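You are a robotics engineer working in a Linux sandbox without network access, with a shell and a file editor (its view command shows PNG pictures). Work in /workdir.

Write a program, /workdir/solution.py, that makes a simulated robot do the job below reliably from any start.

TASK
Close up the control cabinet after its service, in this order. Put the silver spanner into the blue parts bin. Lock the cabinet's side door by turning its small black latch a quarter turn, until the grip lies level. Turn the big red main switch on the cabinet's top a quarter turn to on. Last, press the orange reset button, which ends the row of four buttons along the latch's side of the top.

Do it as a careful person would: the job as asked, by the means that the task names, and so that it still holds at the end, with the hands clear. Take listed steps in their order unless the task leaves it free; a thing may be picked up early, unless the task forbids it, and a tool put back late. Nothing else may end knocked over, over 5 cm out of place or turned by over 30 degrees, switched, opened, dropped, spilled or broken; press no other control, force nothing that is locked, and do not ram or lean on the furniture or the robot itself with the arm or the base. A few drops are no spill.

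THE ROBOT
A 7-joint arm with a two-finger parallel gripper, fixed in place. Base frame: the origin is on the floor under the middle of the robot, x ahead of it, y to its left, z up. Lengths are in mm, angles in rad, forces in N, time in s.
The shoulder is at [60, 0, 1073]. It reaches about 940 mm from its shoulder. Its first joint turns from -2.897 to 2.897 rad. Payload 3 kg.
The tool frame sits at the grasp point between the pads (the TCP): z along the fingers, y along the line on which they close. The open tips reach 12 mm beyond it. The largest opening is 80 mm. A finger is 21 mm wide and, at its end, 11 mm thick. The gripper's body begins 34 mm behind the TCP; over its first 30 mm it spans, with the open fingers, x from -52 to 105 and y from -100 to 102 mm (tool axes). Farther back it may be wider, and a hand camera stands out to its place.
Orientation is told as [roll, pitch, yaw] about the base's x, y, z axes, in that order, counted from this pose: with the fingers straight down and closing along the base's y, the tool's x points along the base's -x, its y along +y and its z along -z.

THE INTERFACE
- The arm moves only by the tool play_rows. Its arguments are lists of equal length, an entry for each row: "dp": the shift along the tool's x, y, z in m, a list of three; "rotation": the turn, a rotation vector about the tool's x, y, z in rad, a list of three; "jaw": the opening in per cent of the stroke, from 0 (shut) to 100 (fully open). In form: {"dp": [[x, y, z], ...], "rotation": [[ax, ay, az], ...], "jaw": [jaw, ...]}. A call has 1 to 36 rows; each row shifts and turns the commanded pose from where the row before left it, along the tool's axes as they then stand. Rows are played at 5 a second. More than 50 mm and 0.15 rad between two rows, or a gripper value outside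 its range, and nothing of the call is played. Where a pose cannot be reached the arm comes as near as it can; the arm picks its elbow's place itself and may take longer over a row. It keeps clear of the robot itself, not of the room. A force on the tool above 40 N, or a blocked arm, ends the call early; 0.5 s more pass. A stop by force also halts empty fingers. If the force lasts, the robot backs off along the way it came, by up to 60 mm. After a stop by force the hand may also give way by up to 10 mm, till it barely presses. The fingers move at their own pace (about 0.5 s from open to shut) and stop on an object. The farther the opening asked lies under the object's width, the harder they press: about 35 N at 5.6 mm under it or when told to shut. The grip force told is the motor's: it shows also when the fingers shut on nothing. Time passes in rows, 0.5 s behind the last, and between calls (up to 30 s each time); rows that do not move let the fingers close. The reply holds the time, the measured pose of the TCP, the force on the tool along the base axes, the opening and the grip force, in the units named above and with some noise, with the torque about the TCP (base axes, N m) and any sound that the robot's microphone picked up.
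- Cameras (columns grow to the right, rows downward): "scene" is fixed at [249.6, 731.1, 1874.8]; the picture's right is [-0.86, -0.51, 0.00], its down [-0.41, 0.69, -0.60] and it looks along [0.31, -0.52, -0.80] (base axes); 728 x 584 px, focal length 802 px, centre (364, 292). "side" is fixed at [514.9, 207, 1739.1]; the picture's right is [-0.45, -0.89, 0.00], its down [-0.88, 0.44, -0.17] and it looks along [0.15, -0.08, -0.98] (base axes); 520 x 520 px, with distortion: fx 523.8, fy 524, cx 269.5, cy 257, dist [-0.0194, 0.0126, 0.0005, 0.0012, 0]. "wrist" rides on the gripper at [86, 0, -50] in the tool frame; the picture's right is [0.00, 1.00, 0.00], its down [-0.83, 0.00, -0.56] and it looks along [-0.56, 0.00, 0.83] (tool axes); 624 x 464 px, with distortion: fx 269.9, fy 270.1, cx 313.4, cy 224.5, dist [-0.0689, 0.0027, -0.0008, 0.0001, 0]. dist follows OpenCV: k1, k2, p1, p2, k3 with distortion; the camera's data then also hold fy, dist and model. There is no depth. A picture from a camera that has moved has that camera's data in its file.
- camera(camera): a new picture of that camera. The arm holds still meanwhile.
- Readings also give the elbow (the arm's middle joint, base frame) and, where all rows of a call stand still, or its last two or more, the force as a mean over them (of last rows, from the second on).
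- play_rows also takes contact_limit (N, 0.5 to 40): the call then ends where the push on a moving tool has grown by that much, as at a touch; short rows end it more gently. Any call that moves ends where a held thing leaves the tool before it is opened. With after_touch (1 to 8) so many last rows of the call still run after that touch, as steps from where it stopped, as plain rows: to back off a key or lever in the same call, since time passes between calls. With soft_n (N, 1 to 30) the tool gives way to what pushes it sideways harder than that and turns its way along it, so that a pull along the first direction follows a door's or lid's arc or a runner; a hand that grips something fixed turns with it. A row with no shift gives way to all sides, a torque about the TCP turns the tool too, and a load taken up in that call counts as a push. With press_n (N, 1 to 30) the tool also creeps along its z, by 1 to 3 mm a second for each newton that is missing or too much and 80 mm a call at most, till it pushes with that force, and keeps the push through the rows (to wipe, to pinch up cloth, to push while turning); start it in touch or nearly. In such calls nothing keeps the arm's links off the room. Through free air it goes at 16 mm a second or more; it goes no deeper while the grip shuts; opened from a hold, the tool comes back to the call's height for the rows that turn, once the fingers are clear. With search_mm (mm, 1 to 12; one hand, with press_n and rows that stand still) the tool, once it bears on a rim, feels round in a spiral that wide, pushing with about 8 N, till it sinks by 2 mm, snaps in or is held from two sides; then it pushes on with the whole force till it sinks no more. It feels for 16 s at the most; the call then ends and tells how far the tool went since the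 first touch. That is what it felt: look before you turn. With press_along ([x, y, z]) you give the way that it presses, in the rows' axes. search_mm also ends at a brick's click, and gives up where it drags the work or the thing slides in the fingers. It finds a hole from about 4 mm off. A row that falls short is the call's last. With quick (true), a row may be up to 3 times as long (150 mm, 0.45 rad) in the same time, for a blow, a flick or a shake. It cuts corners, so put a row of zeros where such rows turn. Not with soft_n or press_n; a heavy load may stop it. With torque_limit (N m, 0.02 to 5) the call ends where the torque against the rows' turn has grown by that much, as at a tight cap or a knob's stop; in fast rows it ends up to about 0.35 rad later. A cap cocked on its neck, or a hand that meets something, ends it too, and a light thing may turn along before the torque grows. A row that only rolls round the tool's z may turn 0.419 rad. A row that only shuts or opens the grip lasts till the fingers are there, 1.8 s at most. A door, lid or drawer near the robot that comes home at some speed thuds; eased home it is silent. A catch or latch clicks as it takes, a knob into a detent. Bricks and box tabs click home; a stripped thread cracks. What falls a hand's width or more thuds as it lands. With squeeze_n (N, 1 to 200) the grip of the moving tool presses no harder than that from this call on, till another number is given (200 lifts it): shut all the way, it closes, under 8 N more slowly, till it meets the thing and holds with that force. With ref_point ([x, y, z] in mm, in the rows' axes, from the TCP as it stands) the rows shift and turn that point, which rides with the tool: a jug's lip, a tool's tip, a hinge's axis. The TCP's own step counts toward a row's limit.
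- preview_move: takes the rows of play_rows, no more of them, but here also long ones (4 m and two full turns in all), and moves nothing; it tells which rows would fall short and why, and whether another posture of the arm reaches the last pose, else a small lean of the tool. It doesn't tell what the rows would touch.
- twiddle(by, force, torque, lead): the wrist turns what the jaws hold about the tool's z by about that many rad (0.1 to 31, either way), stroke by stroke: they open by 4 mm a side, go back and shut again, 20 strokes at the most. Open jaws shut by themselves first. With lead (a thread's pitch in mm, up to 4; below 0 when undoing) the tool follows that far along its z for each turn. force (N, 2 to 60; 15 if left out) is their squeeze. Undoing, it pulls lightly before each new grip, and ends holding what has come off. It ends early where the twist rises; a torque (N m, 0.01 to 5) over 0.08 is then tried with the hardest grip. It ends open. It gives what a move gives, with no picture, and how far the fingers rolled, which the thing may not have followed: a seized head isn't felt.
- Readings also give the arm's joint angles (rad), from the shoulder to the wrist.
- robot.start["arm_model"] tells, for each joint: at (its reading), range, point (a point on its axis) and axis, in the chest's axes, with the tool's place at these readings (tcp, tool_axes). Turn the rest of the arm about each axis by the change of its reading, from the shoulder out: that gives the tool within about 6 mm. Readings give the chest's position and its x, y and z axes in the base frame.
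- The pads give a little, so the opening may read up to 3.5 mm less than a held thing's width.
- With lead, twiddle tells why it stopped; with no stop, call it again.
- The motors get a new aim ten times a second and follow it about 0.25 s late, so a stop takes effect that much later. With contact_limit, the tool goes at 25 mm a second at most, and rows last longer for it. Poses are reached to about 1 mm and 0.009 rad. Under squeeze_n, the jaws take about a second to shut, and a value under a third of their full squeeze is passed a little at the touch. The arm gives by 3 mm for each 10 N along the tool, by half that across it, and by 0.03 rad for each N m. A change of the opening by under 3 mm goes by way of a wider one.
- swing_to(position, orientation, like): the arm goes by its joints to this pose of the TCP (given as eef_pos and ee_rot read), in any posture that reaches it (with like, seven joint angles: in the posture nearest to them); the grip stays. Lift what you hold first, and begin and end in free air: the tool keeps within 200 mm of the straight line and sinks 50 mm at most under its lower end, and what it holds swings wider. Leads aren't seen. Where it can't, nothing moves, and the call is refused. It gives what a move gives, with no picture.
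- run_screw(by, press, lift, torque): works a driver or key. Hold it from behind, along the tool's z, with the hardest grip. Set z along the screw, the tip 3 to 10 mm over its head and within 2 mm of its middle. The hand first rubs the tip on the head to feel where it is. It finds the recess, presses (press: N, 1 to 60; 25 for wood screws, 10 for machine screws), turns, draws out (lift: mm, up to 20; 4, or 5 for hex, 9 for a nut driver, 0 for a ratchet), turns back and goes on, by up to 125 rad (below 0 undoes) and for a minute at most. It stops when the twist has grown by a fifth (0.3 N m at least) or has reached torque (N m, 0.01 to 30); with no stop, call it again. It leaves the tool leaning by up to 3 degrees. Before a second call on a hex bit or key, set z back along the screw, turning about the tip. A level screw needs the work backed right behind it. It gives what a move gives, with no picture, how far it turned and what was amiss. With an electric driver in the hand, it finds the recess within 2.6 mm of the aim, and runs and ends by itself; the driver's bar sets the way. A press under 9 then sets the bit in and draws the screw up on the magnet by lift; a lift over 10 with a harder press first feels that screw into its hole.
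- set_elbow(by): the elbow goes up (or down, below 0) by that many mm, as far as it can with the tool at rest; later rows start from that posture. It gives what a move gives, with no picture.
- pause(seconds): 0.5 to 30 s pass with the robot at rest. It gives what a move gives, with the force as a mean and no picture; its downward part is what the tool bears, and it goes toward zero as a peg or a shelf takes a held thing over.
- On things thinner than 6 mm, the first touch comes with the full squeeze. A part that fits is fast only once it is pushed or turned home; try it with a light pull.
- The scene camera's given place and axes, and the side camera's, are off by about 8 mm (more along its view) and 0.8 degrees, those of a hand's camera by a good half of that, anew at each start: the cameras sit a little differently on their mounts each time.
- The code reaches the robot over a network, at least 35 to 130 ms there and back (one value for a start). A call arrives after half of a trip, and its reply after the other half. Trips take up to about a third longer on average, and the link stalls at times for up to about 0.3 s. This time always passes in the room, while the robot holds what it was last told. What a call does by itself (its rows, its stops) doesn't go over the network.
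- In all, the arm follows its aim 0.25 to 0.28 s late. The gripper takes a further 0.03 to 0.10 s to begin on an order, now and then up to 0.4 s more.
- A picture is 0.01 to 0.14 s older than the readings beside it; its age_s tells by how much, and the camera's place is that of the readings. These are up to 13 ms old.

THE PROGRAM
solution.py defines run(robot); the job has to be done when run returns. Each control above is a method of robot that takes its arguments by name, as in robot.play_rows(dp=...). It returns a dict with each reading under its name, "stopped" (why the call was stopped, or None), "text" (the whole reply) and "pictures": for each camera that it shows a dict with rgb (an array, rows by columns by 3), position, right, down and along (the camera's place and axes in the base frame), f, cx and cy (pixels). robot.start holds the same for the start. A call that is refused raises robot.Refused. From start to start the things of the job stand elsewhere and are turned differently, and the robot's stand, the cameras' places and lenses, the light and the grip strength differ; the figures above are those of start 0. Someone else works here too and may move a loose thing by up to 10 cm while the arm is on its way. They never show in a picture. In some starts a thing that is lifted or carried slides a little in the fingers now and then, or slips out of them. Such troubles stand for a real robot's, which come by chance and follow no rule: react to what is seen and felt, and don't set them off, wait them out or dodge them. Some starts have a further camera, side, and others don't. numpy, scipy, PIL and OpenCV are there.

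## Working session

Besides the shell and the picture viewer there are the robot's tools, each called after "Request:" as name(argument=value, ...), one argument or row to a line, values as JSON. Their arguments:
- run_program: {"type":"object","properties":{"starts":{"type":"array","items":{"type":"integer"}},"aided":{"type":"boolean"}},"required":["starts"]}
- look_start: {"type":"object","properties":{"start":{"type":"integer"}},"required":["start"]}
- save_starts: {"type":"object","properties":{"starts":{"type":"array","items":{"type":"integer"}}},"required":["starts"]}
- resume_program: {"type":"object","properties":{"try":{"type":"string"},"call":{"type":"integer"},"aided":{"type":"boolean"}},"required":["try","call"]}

Start 0 reads:
time_s: 0.0
eef_pos: [463.4, -31.1, 1136.6]
ee_rot: [0.0, 0.0, 0.0]
ft_force: [0.7, 0.8, -0.7]
ft_torque: [-0.04, 0.0, -0.01]
opening: 80.1
grip_force: 0.1
joint angles: [-0.049, -0.482, -0.024, 2.386, -0.012, 1.237, -0.068]
elbow: [-14.0, 0.9, 1390.4]
chest position: [0.1, 0.1, 1072.9]
chest axes: [[1.0, 0.0004, 0.0], [-0.0004, 1.0, 0.0], [0.0, 0.0, 1.0]]
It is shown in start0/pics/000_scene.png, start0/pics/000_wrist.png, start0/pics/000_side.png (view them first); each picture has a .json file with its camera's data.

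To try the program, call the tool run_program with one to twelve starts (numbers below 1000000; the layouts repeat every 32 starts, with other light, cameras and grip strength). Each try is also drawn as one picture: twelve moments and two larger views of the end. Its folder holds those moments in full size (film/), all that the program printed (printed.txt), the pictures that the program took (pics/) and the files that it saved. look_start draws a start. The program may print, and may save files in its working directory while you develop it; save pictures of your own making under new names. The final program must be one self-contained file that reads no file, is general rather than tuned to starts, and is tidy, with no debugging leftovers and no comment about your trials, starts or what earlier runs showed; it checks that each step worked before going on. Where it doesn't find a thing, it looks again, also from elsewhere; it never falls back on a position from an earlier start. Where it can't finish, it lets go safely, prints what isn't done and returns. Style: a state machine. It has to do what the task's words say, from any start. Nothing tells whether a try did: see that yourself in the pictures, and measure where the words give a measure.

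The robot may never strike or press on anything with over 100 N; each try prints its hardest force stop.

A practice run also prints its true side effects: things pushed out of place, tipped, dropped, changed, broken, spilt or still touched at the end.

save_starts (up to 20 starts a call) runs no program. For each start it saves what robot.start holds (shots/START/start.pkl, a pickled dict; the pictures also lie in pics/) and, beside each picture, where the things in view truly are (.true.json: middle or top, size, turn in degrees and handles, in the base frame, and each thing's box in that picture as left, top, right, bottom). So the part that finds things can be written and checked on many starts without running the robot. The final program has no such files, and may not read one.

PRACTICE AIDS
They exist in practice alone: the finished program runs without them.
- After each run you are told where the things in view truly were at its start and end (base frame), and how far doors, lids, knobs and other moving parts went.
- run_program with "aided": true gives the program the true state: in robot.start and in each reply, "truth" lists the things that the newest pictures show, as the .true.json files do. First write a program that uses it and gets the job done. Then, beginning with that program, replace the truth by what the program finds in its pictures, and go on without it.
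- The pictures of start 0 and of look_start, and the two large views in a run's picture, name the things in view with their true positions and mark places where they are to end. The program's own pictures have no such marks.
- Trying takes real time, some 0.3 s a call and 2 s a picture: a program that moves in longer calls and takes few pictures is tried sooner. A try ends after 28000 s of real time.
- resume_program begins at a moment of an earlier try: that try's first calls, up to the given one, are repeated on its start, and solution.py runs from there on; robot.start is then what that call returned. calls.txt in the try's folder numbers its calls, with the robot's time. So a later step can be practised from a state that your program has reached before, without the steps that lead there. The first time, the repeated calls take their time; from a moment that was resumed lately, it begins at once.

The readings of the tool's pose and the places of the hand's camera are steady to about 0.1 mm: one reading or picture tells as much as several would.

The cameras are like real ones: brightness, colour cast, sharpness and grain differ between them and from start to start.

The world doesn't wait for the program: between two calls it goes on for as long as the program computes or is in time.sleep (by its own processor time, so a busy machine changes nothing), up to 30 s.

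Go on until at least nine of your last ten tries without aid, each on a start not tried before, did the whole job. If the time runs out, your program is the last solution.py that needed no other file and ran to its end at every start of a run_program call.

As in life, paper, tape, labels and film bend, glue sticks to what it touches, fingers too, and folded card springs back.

```bash
cd /workdir; ls -laR . | head -50; cat start0/pics/*.json; python3 -c "import sys,numpy,scipy,cv2,PIL;print(sys.version,numpy.__version__,scipy.__version__,cv2.__version__,PIL.__version__)"; nproc; free -g
```

```text
.:
total 16
drwxr-xr-x  4 agent agent 4096 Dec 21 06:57 .
drwxr-xr-x 22 root  root  4096 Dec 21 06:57 ..
drwxr-xr-x  2 agent agent 4096 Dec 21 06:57 pics
drwxr-xr-x  3 agent agent 4096 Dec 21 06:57 start0

./pics:
total 8
drwxr-xr-x 2 agent agent 4096 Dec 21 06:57 .
drwxr-xr-x 4 agent agent 4096 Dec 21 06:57 ..

./start0:
total 12
drwxr-xr-x 3 agent agent 4096 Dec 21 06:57 .
drwxr-xr-x 4 agent agent 4096 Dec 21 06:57 ..
drwxr-xr-x 2 agent agent 4096 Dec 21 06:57 pics

./start0/pics:
total 1380
drwxr-xr-x 2 agent agent   4096 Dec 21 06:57 .
drwxr-xr-x 3 agent agent   4096 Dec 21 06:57 ..
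-rw-r--r-- 1 agent agent    197 Jan  1  1970 000_scene.json
-rw-r--r-- 1 agent agent 546031 Jan  1  1970 000_scene.png
-rw-r--r-- 1 agent agent    274 Jan  1  1970 000_side.json
-rw-r--r-- 1 agent agent 403730 Jan  1  1970 000_side.png
-rw-r--r-- 1 agent agent    272 Jan  1  1970 000_wrist.json
-rw-r--r-- 1 agent agent 436660 Jan  1  1970 000_wrist.png
{"position": [249.6, 731.1, 1874.8], "right": [-0.8601, -0.5101, 0.0], "down": [-0.4064, 0.6853, -0.6043], "along": [0.3082, -0.5198, -0.7968], "f": 802.3, "cx": 364.0, "cy": 292.0, "age_s": 0.076}{"position": [514.9, 207.0, 1739.1], "right": [-0.4479, -0.8941, 0.0], "down": [-0.8805, 0.4411, -0.1734], "along": [0.155, -0.0777, -0.9849], "f": 523.8, "cx": 269.5, "cy": 257.0, "fy": 524.0, "dist": [-0.0194, 0.0126, 0.0005, 0.0012, 0], "model": "radial", "age_s": 0.081}{"position": [376.9, -31.4, 1186.4], "right": [-0.0022, 1.0, 0.0016], "down": [0.8262, 0.0009, 0.5634], "along": [0.5634, 0.0025, -0.8262], "f": 269.9, "cx": 313.4, "cy": 224.5, "fy": 270.1, "dist": [-0.0689, 0.0027, -0.0008, 0.0001, 0], "model": "radial", "age_s": 0.037}3.13.15 (main, Aug  5 2026, 12:25:43) [GCC 15.3.0] 2.3.5 1.16.1 4.12.0 12.3.0
2
               total        used        free      shared  buff/cache   available
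Mem:               3           0           3           0           0           3
Swap:              0           0           0
```

View /workdir/start0/pics/000_scene.png

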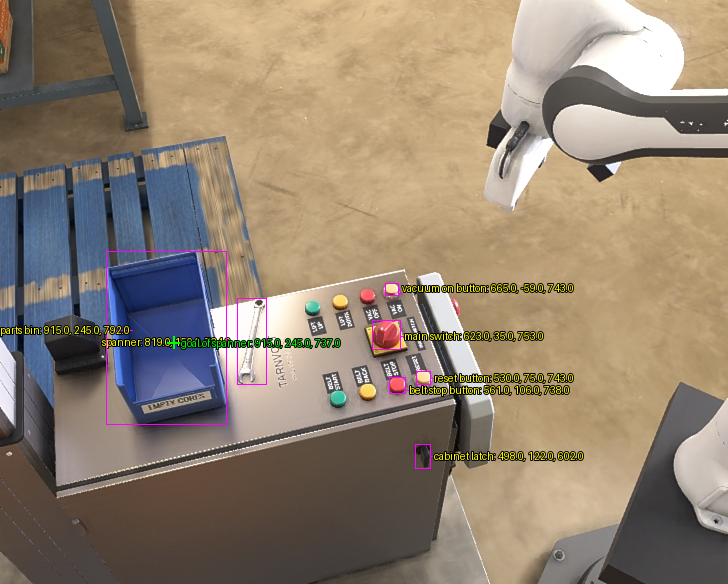

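View /workdir/start0/pics/000_wrist.png

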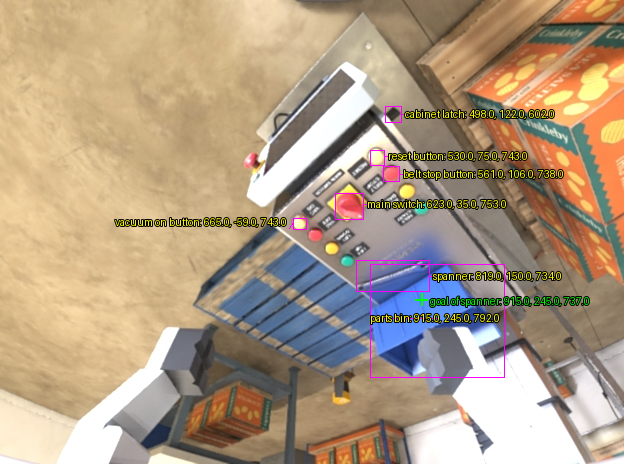

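View /workdir/start0/pics/000_side.png

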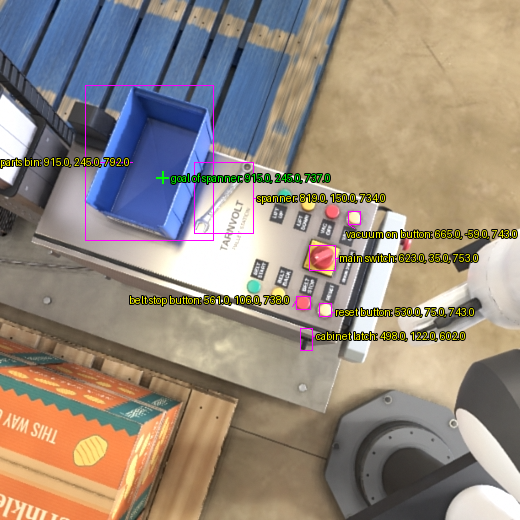

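Request:
save_starts(
  starts=[0,1,2,3,4,5,6,7,8,9,10,11,12,13,14,15,16,17,18,19],
)

```text
shots/0: start.pkl, pics/000_scene.true.json, pics/000_wrist.true.json, pics/000_side.true.json
shots/1: start.pkl, pics/000_scene.true.json, pics/000_wrist.true.json, pics/000_side.true.json
shots/2: start.pkl, pics/000_scene.true.json, pics/000_wrist.true.json, pics/000_side.true.json
shots/3: start.pkl, pics/000_scene.true.json, pics/000_wrist.true.json, pics/000_side.true.json
shots/4: start.pkl, pics/000_scene.true.json, pics/000_wrist.true.json, pics/000_side.true.json
shots/5: start.pkl, pics/000_scene.true.json, pics/000_wrist.true.json, pics/000_side.true.json
shots/6: start.pkl, pics/000_scene.true.json, pics/000_wrist.true.json, pics/000_side.true.json
shots/7: start.pkl, pics/000_scene.true.json, pics/000_wrist.true.json, pics/000_side.true.json
shots/8: start.pkl, pics/000_scene.true.json, pics/000_wrist.true.json, pics/000_side.true.json
shots/9: start.pkl, pics/000_scene.true.json, pics/000_wrist.true.json, pics/000_side.true.json
shots/10: start.pkl, pics/000_scene.true.json, pics/000_wrist.true.json, pics/000_side.true.json
shots/11: start.pkl, pics/000_scene.true.json, pics/000_wrist.true.json, pics/000_side.true.json
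shots/12: start.pkl, pics/000_scene.true.json, pics/000_wrist.true.json, pics/000_side.true.json
shots/13: start.pkl, pics/000_scene.true.json, pics/000_wrist.true.json, pics/000_side.true.json
shots/14: start.pkl, pics/000_scene.true.json, pics/000_wrist.true.json, pics/000_side.true.json
shots/15: start.pkl, pics/000_scene.true.json, pics/000_wrist.true.json, pics/000_side.true.json
shots/16: start.pkl, pics/000_scene.true.json, pics/000_wrist.true.json, pics/000_side.true.json
shots/17: start.pkl, pics/000_scene.true.json, pics/000_wrist.true.json, pics/000_side.true.json
shots/18: start.pkl, pics/000_scene.true.json, pics/000_wrist.true.json, pics/000_side.true.json
shots/19: start.pkl, pics/000_scene.true.json, pics/000_wrist.true.json, pics/000_side.true.json
```

```bash
cd /workdir; ls -R shots/0 shots/1; cat shots/0/pics/000_scene.true.json; echo; python3 -c "
import pickle
s=pickle.load(open('shots/0/start.pkl','rb'))
for k,v in s.items():
    if k=='pictures':
        for c,p in v.items(): print(c,{a:(b if a!='rgb' else b.shape) for a,b in p.items()})
    else: print(k,':',v)
"
```

```text
shots/0:
pics
start.pkl

shots/0/pics:
000_scene.json
000_scene.png
000_scene.true.json
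000_side.json
000_side.png
000_side.true.json
000_wrist.json
000_wrist.png
000_wrist.true.json

shots/1:
pics
start.pkl

shots/1/pics:
000_scene.json
000_scene.png
000_scene.true.json
000_side.json
000_side.png
000_side.true.json
000_wrist.json
000_wrist.png
000_wrist.true.json
{"time_s": 0.0, "things": [{"name": "spanner", "centre": [819.0, 150.0, 734.0], "size": [174.0, 30.0, 9.0], "yaw": 117.0, "tilt": 1, "foot_top_z": [728.0, 739.0], "handles": [[820.0, 150.0, 734.0]], "box": [237, 298, 266, 384]}, {"name": "parts bin", "centre": [915.0, 245.0, 792.0], "size": [150.0, 235.0, 125.0], "yaw": -135.0, "tilt": 0, "foot_top_z": [730.0, 855.0], "handles": [[834.0, 326.0, 795.0]], "box": [106, 251, 226, 424]}, {"name": "cabinet latch", "centre": [498.0, 122.0, 602.0], "handles": [[486.0, 133.0, 600.0]], "moves": "turns", "axis": [0.71, -0.71, 0.0], "pivot": [499.0, 121.0, 600.0], "now": 0.0, "shut_open": [0.0, 90.0], "box": [415, 444, 430, 468]}, {"name": "main switch", "centre": [623.0, 35.0, 753.0], "handles": [[623.0, 33.0, 771.0]], "moves": "turns", "axis": [0.0, 0.0, -1.0], "pivot": [623.0, 33.0, 739.0], "now": 0.0, "shut_open": [0.0, 90.0], "box": [372, 320, 400, 349]}, {"name": "reset button", "centre": [530.0, 75.0, 743.0], "handles": [[530.0, 75.0, 747.0]], "moves": "slides", "axis": [0.0, 0.0, -1.0], "now": -0.0, "shut_open": [0.0, 4.0], "box": [416, 371, 430, 384]}, {"name": "belt stop button", "centre": [561.0, 106.0, 738.0], "handles": [[561.0, 106.0, 742.0]], "moves": "slides", "axis": [0.0, 0.0, -1.0], "now": -0.0, "shut_open": [0.0, 4.0], "box": [389, 377, 405, 393]}, {"name": "vacuum on button", "centre": [665.0, -59.0, 743.0], "handles": [[665.0, -59.0, 747.0]], "moves": "slides", "axis": [0.0, 0.0, -1.0], "now": -0.0, "shut_open": [0.0, 4.0], "box": [385,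 283, 398, 295]}]}
stopped : None
text : time_s: 0.0
eef_pos: [463.4, -31.1, 1136.6]
ee_rot: [0.0, 0.0, 0.0]
ft_force: [0.7, 0.8, -0.7]
ft_torque: [-0.04, 0.0, -0.01]
opening: 80.1
grip_force: 0.1
joint angles: [-0.049, -0.482, -0.024, 2.386, -0.012, 1.237, -0.068]
elbow: [-14.0, 0.9, 1390.4]
chest position: [0.1, 0.1, 1072.9]
chest axes: [[1.0, 0.0004, 0.0], [-0.0004, 1.0, 0.0], [0.0, 0.0, 1.0]]
time_s : 0.0
eef_pos : [463.4, -31.1, 1136.6]
ee_rot : [0.0, 0.0, 0.0]
ft_force : [0.7, 0.8, -0.7]
ft_torque : [-0.04, 0.0, -0.01]
opening : 80.1
grip_force : 0.1
joint angles : [-0.049, -0.482, -0.024, 2.386, -0.012, 1.237, -0.068]
elbow : [-14.0, 0.9, 1390.4]
chest position : [0.1, 0.1, 1072.9]
chest axes : [[1.0, 0.0004, 0.0], [-0.0004, 1.0, 0.0], [0.0, 0.0, 1.0]]
scene {'position': array([ 249.6,  731.1, 1874.8]), 'right': array([-0.8601, -0.5101,  0.    ]), 'down': array([-0.4064,  0.6853, -0.6043]), 'along': array([ 0.3082, -0.5198, -0.7968]), 'f': 802.3, 'cx': 364.0, 'cy': 292.0, 'age_s': 0.076, 'rgb': (584, 728, 3)}
wrist {'position': array([ 376.9,  -31.4, 1186.4]), 'right': array([-0.0022,  1.    ,  0.0016]), 'down': array([0.8262, 0.0009, 0.5634]), 'along': array([ 0.5634,  0.0025, -0.8262]), 'f': 269.9, 'cx': 313.4, 'cy': 224.5, 'fy': 270.1, 'dist': array([-0.0689,  0.0027, -0.0008,  0.0001,  0.    ]), 'model': 'radial', 'age_s': 0.037, 'rgb': (464, 624, 3)}
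side {'position': array([ 514.9,  207. , 1739.1]), 'right': array([-0.4479, -0.8941,  0.    ]), 'down': array([-0.8805,  0.4411, -0.1734]), 'along': array([ 0.155 , -0.0777, -0.9849]), 'f': 523.8, 'cx': 269.5, 'cy': 257.0, 'fy': 524.0, 'dist': array([-0.0194,  0.0126,  0.0005,  0.0012,  0.    ]), 'model': 'radial', 'age_s': 0.081, 'rgb': (520, 520, 3)}
arm_model : {'at': [-0.04957, -0.48189, -0.02443, 2.38569, -0.01187, 1.23796, -0.06772], 'range': [[-2.86234, 2.86234], [-1.72788, 1.72788], [-2.86234, 2.86234], [0.10472, 3.03687], [-2.86234, 2.86234], [-0.57596, 3.12414], [-3.64774, 2.07694]], 'point': [[60.0, 0.0, 0.0], [60.0, 0.0, 0.0], [-86.3, 7.2, 280.0], [-13.4, 1.6, 318.2], [375.5, -25.6, 270.7], [375.5, -25.6, 270.7], [463.3, -31.5, 163.6]], 'axis': [[0.0, 0.0, 1.0], [0.0495, 0.9988, 0.0], [-0.4629, 0.0229, 0.8861], [0.0712, 0.9974, 0.0114], [0.9429, -0.0635, -0.3269], [0.0673, 0.9977, 0.0001], [-0.0002, 0.0001, -1.0]], 'slides': [False, False, False, False, False, False, False], 'tcp': [463.3, -31.5, 63.6], 'tool_axes': [[-1.0, -0.0004, 0.0002], [-0.0004, 1.0, 0.0001], [-0.0002, 0.0001, -1.0]]}
```

```bash
cd /workdir; mkdir -p dev; cat > dev/mont.py <<'E'
import pickle,cv2,numpy as np,sys,json
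def mont(ims,cols,w=None):
    H=max(i.shape[0] for i in ims);W=max(i.shape[1] for i in ims)
    rows=(len(ims)+cols-1)//cols
    o=np.zeros((rows*H,cols*W,3),np.uint8)
    for k,i in enumerate(ims):
        o[k//cols*H:k//cols*H+i.shape[0],k%cols*W:k%cols*W+i.shape[1]]=i
    if w: o=cv2.resize(o,(w,int(o.shape[0]*w/o.shape[1])),interpolation=cv2.INTER_AREA)
    return o
if __name__=='__main__':
  for cam in ['scene','wrist','side']:
    ims=[]
    for s in range(20):
        st=pickle.load(open(f'shots/{s}/start.pkl','rb'))
        if cam in st['pictures']:
            im=st['pictures'][cam]['rgb'][...,::-1].copy()
            cv2.putText(im,str(s),(10,40),0,1.3,(0,255,255),3)
            ims.append(im)
    cv2.imwrite(f'dev/m_{cam}.jpg',mont(ims,5,2000))
E
python3 dev/mont.py
python3 - <<'E'
import pickle,json,numpy as np
for s in range(20):
    st=pickle.load(open(f'/workdir/shots/{s}/start.pkl','rb'))
    T={}
    for c in st['pictures']:
        for t in json.load(open(f'/workdir/shots/{s}/pics/000_{c}.true.json'))['things']:
            T[t['name']]=t
    print(s,st['eef_pos'],st['ee_rot'],st['chest position'],list(st['pictures']), st['pictures']['scene']['position'])
    for n,t in T.items():
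        print('    ',n,t['centre'],t.get('size',''),t.get('yaw',''),t.get('axis',''),t.get('pivot',''),t.get('now',''),t.get('foot_top_z',''))
E
```

```text
0 [463.4, -31.1, 1136.6] [0.0, 0.0, 0.0] [0.1, 0.1, 1072.9] ['scene', 'wrist', 'side'] [ 249.6  731.1 1874.8]
     spanner [819.0, 150.0, 734.0] [174.0, 30.0, 9.0] 117.0    [728.0, 739.0]
     parts bin [915.0, 245.0, 792.0] [150.0, 235.0, 125.0] -135.0    [730.0, 855.0]
     cabinet latch [498.0, 122.0, 602.0]   [0.71, -0.71, 0.0] [499.0, 121.0, 600.0] 0.0 
     main switch [623.0, 35.0, 753.0]   [0.0, 0.0, -1.0] [623.0, 33.0, 739.0] 0.0 
     reset button [530.0, 75.0, 743.0]   [0.0, 0.0, -1.0]  -0.0 
     belt stop button [561.0, 106.0, 738.0]   [0.0, 0.0, -1.0]  -0.0 
     vacuum on button [665.0, -59.0, 743.0]   [0.0, 0.0, -1.0]  -0.0 
1 [295.1, 385.1, 1158.7] [0.0, 0.0, 0.0] [-0.1, 0.0, 1073.1] ['scene', 'wrist', 'side'] [ 350.8 1133.4 1351.2]
     spanner [606.0, 444.0, 734.0] [174.0, 30.0, 9.0] -179.0    [728.0, 739.0]
     parts bin [661.0, 650.0, 792.0] [150.0, 235.0, 125.0] -177.0    [730.0, 855.0]
     cabinet latch [516.0, 188.0, 602.0]   [1.0, 0.0, 0.0] [517.0, 188.0, 600.0] 0.0 
     main switch [666.0, 215.0, 753.0]   [0.0, 0.0, -1.0] [667.0, 214.0, 739.0] 0.0 
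     reset button [572.0, 178.0, 743.0]   [0.0, 0.0, -1.0]  -0.0 
2 [393.0, 133.3, 1094.7] [0.0, 0.0, 0.0] [0.1, 0.1, 1073.1] ['scene', 'wrist', 'side'] [ 689.3  580.2 1589.6]
     spanner [743.0, 59.0, 734.0] [174.0, 30.0, 9.0] 165.0    [728.0, 739.0]
     parts bin [899.0, 169.0, 792.0] [150.0, 235.0, 125.0] 32.0    [730.0, 855.0]
     cabinet latch [498.0, -19.0, 602.0]   [0.71, -0.71, 0.0] [499.0, -21.0, 600.0] 0.0 
     main switch [623.0, -107.0, 753.0]   [0.0, 0.0, -1.0] [623.0, -108.0, 739.0] 0.0 
     reset button [530.0, -66.0, 743.0]   [0.0, 0.0, -1.0]  -0.0 
     belt stop button [561.0, -35.0, 738.0]   [0.0, 0.0, -1.0]  -0.0 
     belt back button [597.0, 0.0, 738.0]   [0.0, 0.0, -1.0]  -0.0 
     belt start button [632.0, 36.0, 738.0]   [0.0, 0.0, -1.0]  -0.0 
3 [366.6, 317.8, 1122.8] [0.0, 0.0, 0.0] [0.1, 0.2, 1073.1] ['scene', 'wrist', 'side'] [-536.6  382.8 1454.6]
     spanner [167.0, 752.0, 734.0] [174.0, 30.0, 9.0] -97.0    [728.0, 739.0]
     parts bin [13.0, 885.0, 792.0] [150.0, 235.0, 125.0] 111.0    [730.0, 855.0]
     cabinet latch [232.0, 498.0, 602.0]   [0.71, 0.71, 0.0] [233.0, 499.0, 600.0] 0.0 
     main switch [319.0, 623.0, 753.0]   [0.0, 0.0, -1.0] [320.0, 623.0, 739.0] 0.0 
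     reset button [279.0, 530.0, 743.0]   [0.0, 0.0, -1.0]  -0.0 
4 [434.3, 261.4, 1166.7] [0.0, 0.002, 0.0] [0.2, -0.1, 1073.0] ['scene', 'wrist', 'side'] [-396.2  527.  1383.6]
     spanner [465.0, 660.0, 734.0] [174.0, 30.0, 9.0] 0.0    [728.0, 739.0]
     parts bin [422.0, 835.0, 792.0] [150.0, 235.0, 125.0] 6.0    [730.0, 855.0]
     cabinet latch [266.0, 438.0, 602.0]   [1.0, 0.0, 0.0] [267.0, 438.0, 600.0] 0.0 
     main switch [416.0, 465.0, 753.0]   [0.0, 0.0, -1.0] [417.0, 464.0, 739.0] 0.0 
     reset button [322.0, 428.0, 743.0]   [0.0, 0.0, -1.0]  -0.0 
5 [-12.2, 450.9, 1138.6] [0.0, 0.0, 0.0] [-0.0, 0.1, 1072.9] ['scene', 'wrist', 'side'] [-283.2 1327.  1788.4]
     spanner [323.0, 710.0, 734.0] [174.0, 30.0, 9.0] 0.0    [728.0, 739.0]
     parts bin [334.0, 885.0, 792.0] [150.0, 235.0, 125.0] -54.0    [730.0, 855.0]
     cabinet latch [216.0, 488.0, 602.0]   [1.0, 0.0, 0.0] [217.0, 488.0, 600.0] 0.0 
     main switch [366.0, 515.0, 753.0]   [0.0, 0.0, -1.0] [367.0, 514.0, 739.0] 0.0 
     reset button [272.0, 478.0, 743.0]   [0.0, 0.0, -1.0]  -0.0 
6 [464.6, 145.3, 1129.0] [0.0, 0.0, 0.0] [-0.1, 0.2, 1073.0] ['scene', 'wrist', 'side'] [-353.1  409.5 1474.4]
     spanner [420.0, 629.0, 734.0] [174.0, 30.0, 9.0] 0.0    [728.0, 739.0]
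     parts bin [457.0, 815.0, 792.0] [150.0, 235.0, 125.0] 38.0    [730.0, 855.0]
     cabinet latch [266.0, 438.0, 602.0]   [1.0, 0.0, 0.0] [267.0, 438.0, 600.0] 0.0 
     main switch [416.0, 465.0, 753.0]   [0.0, 0.0, -1.0] [417.0, 464.0, 739.0] 0.0 
     reset button [322.0, 428.0, 743.0]   [0.0, 0.0, -1.0]  -0.0 
7 [507.2, -96.7, 1114.2] [0.0, 0.0, 0.0] [0.0, -0.1, 1073.0] ['scene', 'wrist', 'side'] [ 433.5  721.7 1400.6]
     spanner [800.0, 27.0, 734.0] [174.0, 30.0, 9.0] -54.0    [728.0, 739.0]
     parts bin [873.0, 171.0, 792.0] [150.0, 235.0, 125.0] 34.0    [730.0, 855.0]
     cabinet latch [498.0, -19.0, 602.0]   [0.71, -0.71, 0.0] [499.0, -21.0, 600.0] -0.0 
     main switch [623.0, -107.0, 753.0]   [0.0, 0.0, -1.0] [623.0, -108.0, 739.0] 0.0 
     reset button [530.0, -66.0, 743.0]   [0.0, 0.0, -1.0]  -0.0 
     belt stop button [561.0, -35.0, 738.0]   [0.0, 0.0, -1.0]  -0.0 
     belt back button [597.0, 0.0, 738.0]   [0.0, 0.0, -1.0]  -0.0 
     vacuum on button [665.0, -201.0, 743.0]   [0.0, 0.0, -1.0]  -0.0 
     belt start button [632.0, 36.0, 738.0]   [0.0, 0.0, -1.0]  -0.0 
     vacuum off button [696.0, -169.0, 738.0]   [0.0, 0.0, -1.0]  -0.0 
     lift down button [731.0, -134.0, 738.0]   [0.0, 0.0, -1.0]  -0.0 
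8 [375.0, -47.5, 1093.3] [0.0, 0.0, 0.0] [-0.1, 0.0, 1073.0] ['scene', 'wrist', 'side'] [-190.   592.4 1454.9]
     spanner [693.0, 510.0, 734.0] [174.0, 30.0, 9.0] 0.0    [728.0, 739.0]
     parts bin [644.0, 685.0, 792.0] [150.0, 235.0, 125.0] -126.0    [730.0, 855.0]
     cabinet latch [516.0, 288.0, 602.0]   [1.0, 0.0, 0.0] [517.0, 288.0, 600.0] 0.0 
     main switch [666.0, 315.0, 753.0]   [0.0, 0.0, -1.0] [667.0, 314.0, 739.0] 0.0 
     reset button [572.0, 278.0, 743.0]   [0.0, 0.0, -1.0]  -0.0 
9 [397.7, 252.0, 1094.0] [0.0, 0.0, 0.0] [0.0, -0.0, 1073.0] ['scene', 'wrist', 'side'] [-146.4  605.4 1318.1]
     spanner [620.0, 426.0, 734.0] [174.0, 30.0, 9.0] 0.0    [728.0, 739.0]
     parts bin [647.0, 532.0, 792.0] [150.0, 235.0, 125.0] -89.0    [730.0, 855.0]
     cabinet latch [466.0, 238.0, 602.0]   [1.0, 0.0, 0.0] [467.0, 238.0, 600.0] 0.0 
     main switch [616.0, 265.0, 753.0]   [0.0, 0.0, -1.0] [617.0, 264.0, 739.0] 0.0 
     reset button [522.0, 228.0, 743.0]   [0.0, 0.0, -1.0]  -0.0 
     belt stop button [522.0, 272.0, 738.0]   [0.0, 0.0, -1.0]  -0.0 
     belt back button [522.0, 322.0, 738.0]   [0.0, 0.0, -1.0]  -0.0 
     belt start button [522.0, 372.0, 738.0]   [0.0, 0.0, -1.0]  -0.0 
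10 [402.0, 82.8, 1167.5] [0.0, 0.0, 0.0] [-0.0, 0.1, 1072.8] ['scene', 'wrist', 'side'] [ 128.5 -489.1 1878.9]
     spanner [750.0, -51.0, 734.0] [174.0, 30.0, 9.0] -9.0    [728.0, 739.0]
     parts bin [915.0, 33.0, 792.0] [150.0, 235.0, 125.0] -135.0    [730.0, 855.0]
     cabinet latch [498.0, -90.0, 602.0]   [0.71, -0.71, 0.0] [499.0, -91.0, 600.0] 0.0 
     main switch [623.0, -177.0, 753.0]   [0.0, 0.0, -1.0] [623.0, -179.0, 739.0] 0.0 
     reset button [530.0, -137.0, 743.0]   [0.0, 0.0, -1.0]  -0.0 
11 [403.1, 78.5, 1124.3] [0.0, 0.0, 0.0] [-0.0, 0.0, 1073.0] ['scene', 'wrist', 'side'] [ 545.5  573.7 1532.7]
     spanner [784.0, -68.0, 734.0] [174.0, 30.0, 9.0] -50.0    [728.0, 739.0]
     parts bin [928.0, 65.0, 792.0] [150.0, 235.0, 125.0] -143.0    [730.0, 855.0]
     cabinet latch [498.0, -90.0, 602.0]   [0.71, -0.71, 0.0] [499.0, -92.0, 600.0] 0.0 
     main switch [623.0, -177.0, 753.0]   [0.0, 0.0, -1.0] [623.0, -179.0, 739.0] 0.0 
     reset button [530.0, -137.0, 743.0]   [0.0, 0.0, -1.0]  -0.0 
12 [482.5, 33.3, 1139.4] [0.0, 0.0, 0.001] [-0.0, -0.2, 1072.9] ['scene', 'wrist', 'side'] [-325.7  531.  1404.9]
     spanner [520.0, 517.0, 734.0] [174.0, 30.0, 9.0] 0.0    [728.0, 739.0]
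     parts bin [560.0, 691.0, 792.0] [150.0, 235.0, 125.0] 136.0    [730.0, 855.0]
     cabinet latch [366.0, 338.0, 602.0]   [1.0, 0.0, 0.0] [367.0, 338.0, 600.0] 0.0 
     main switch [516.0, 365.0, 753.0]   [0.0, 0.0, -1.0] [517.0, 364.0, 739.0] 0.0 
     reset button [422.0, 328.0, 743.0]   [0.0, 0.0, -1.0]  -0.0 
13 [469.7, -104.1, 1133.6] [0.0, 0.0, 0.0] [-0.0, 0.0, 1073.2] ['scene', 'wrist', 'side'] [ 311.9  901.1 1676.9]
     spanner [773.0, -58.0, 734.0] [174.0, 30.0, 9.0] 152.0    [728.0, 739.0]
     parts bin [899.0, 118.0, 792.0] [150.0, 235.0, 125.0] -46.0    [730.0, 855.0]
     cabinet latch [498.0, -90.0, 602.0]   [0.71, -0.71, 0.0] [499.0, -91.0, 600.0] 0.0 
     main switch [623.0, -177.0, 753.0]   [0.0, 0.0, -1.0] [623.0, -179.0, 739.0] 0.0 
     reset button [530.0, -137.0, 743.0]   [0.0, 0.0, -1.0]  -0.0 
     belt stop button [561.0, -106.0, 738.0]   [0.0, 0.0, -1.0]  -0.0 
     belt back button [597.0, -70.0, 738.0]   [0.0, 0.0, -1.0]  -0.0 
     belt start button [632.0, -35.0, 738.0]   [0.0, 0.0, -1.0]  -0.0 
14 [423.8, -186.1, 1172.9] [0.0, 0.0, 0.0] [0.1, 0.0, 1072.8] ['scene', 'wrist', 'side'] [ 165.4  554.1 1582.3]
     spanner [754.0, 160.0, 734.0] [174.0, 30.0, 9.0] -45.0    [728.0, 739.0]
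     parts bin [916.0, 241.0, 792.0] [150.0, 235.0, 125.0] -57.0    [730.0, 855.0]
     cabinet latch [533.0, 157.0, 602.0]   [0.71, -0.71, 0.0] [534.0, 156.0, 600.0] 0.0 
     main switch [658.0, 70.0, 753.0]   [0.0, 0.0, -1.0] [658.0, 69.0, 739.0] 0.0 
     reset button [566.0, 111.0, 743.0]   [0.0, 0.0, -1.0]  -0.0 
15 [405.5, 246.9, 1158.6] [0.0, 0.0, 0.0] [0.0, -0.1, 1072.9] ['scene', 'wrist', 'side'] [-195.   642.8 1416.8]
     spanner [615.0, 499.0, 734.0] [174.0, 30.0, 9.0] 51.0    [728.0, 739.0]
     parts bin [570.0, 700.0, 792.0] [150.0, 235.0, 125.0] -90.0    [730.0, 855.0]
     cabinet latch [416.0, 288.0, 602.0]   [1.0, 0.0, 0.0] [417.0, 288.0, 600.0] 0.0 
     main switch [566.0, 315.0, 753.0]   [0.0, 0.0, -1.0] [567.0, 314.0, 739.0] 0.0 
     reset button [472.0, 278.0, 743.0]   [0.0, 0.0, -1.0]  -0.0 
     belt stop button [472.0, 322.0, 738.0]   [0.0, 0.0, -1.0]  -0.0 
     belt back button [472.0, 372.0, 738.0]   [0.0, 0.0, -1.0]  -0.0 
16 [439.9, -37.2, 1082.7] [0.0, 0.0, 0.0] [-0.2, -0.2, 1073.0] ['scene', 'wrist', 'side'] [-106.9  637.5 1513. ]
     spanner [622.0, 400.0, 734.0] [174.0, 30.0, 9.0] 83.0    [728.0, 739.0]
     parts bin [660.0, 657.0, 792.0] [150.0, 235.0, 125.0] 10.0    [730.0, 855.0]
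     cabinet latch [516.0, 188.0, 602.0]   [1.0, 0.0, 0.0] [517.0, 188.0, 600.0] 0.0 
     main switch [666.0, 215.0, 753.0]   [0.0, 0.0, -1.0] [667.0, 214.0, 739.0] 0.0 
     reset button [572.0, 178.0, 743.0]   [0.0, 0.0, -1.0]  -0.0 
17 [-23.3, -500.1, 1067.9] [0.0, 0.0, 0.0] [-0.0, -0.1, 1073.0] ['scene', 'wrist', 'side'] [ 513.2  328.4 1425.9]
     spanner [510.0, -536.0, 734.0] [174.0, 30.0, 9.0] -90.0    [728.0, 739.0]
     parts bin [715.0, -550.0, 792.0] [150.0, 235.0, 125.0] -71.0    [730.0, 855.0]
     cabinet latch [288.0, -416.0, 602.0]   [0.0, -1.0, 0.0] [288.0, -417.0, 600.0] 0.0 
     main switch [315.0, -566.0, 753.0]   [0.0, 0.0, -1.0] [314.0, -567.0, 739.0] 0.0 
     reset button [278.0, -472.0, 743.0]   [0.0, 0.0, -1.0]  -0.0 
18 [-29.5, 451.5, 1098.9] [0.0, 0.0, 0.0] [-0.3, 0.1, 1073.0] ['scene', 'wrist', 'side'] [ 141.4 1219.1 1558. ]
     spanner [420.0, 623.0, 734.0] [174.0, 30.0, 9.0] 0.0    [728.0, 739.0]
     parts bin [443.0, 832.0, 792.0] [150.0, 235.0, 125.0] 50.0    [730.0, 855.0]
     cabinet latch [266.0, 438.0, 602.0]   [1.0, 0.0, 0.0] [267.0, 438.0, 600.0] 0.0 
     main switch [416.0, 465.0, 753.0]   [0.0, 0.0, -1.0] [417.0, 464.0, 739.0] 0.0 
     reset button [322.0, 428.0, 743.0]   [0.0, 0.0, -1.0]  -0.0 
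19 [370.6, -166.2, 1087.0] [0.0, 0.0, 0.0] [0.0, -0.0, 1073.1] ['scene', 'wrist', 'side'] [ 364.3  686.2 1464.5]
     spanner [721.0, 57.0, 734.0] [174.0, 30.0, 9.0] -45.0    [728.0, 739.0]
     parts bin [877.0, 136.0, 792.0] [150.0, 235.0, 125.0] 144.0    [730.0, 855.0]
     cabinet latch [498.0, 51.0, 602.0]   [0.71, -0.71, 0.0] [499.0, 50.0, 600.0] 0.0 
     main switch [623.0, -36.0, 753.0]   [0.0, 0.0, -1.0] [623.0, -37.0, 739.0] 0.0 
     reset button [530.0, 4.0, 743.0]   [0.0, 0.0, -1.0]  -0.0 
     belt stop button [561.0, 36.0, 738.0]   [0.0, 0.0, -1.0]  -0.0 
```

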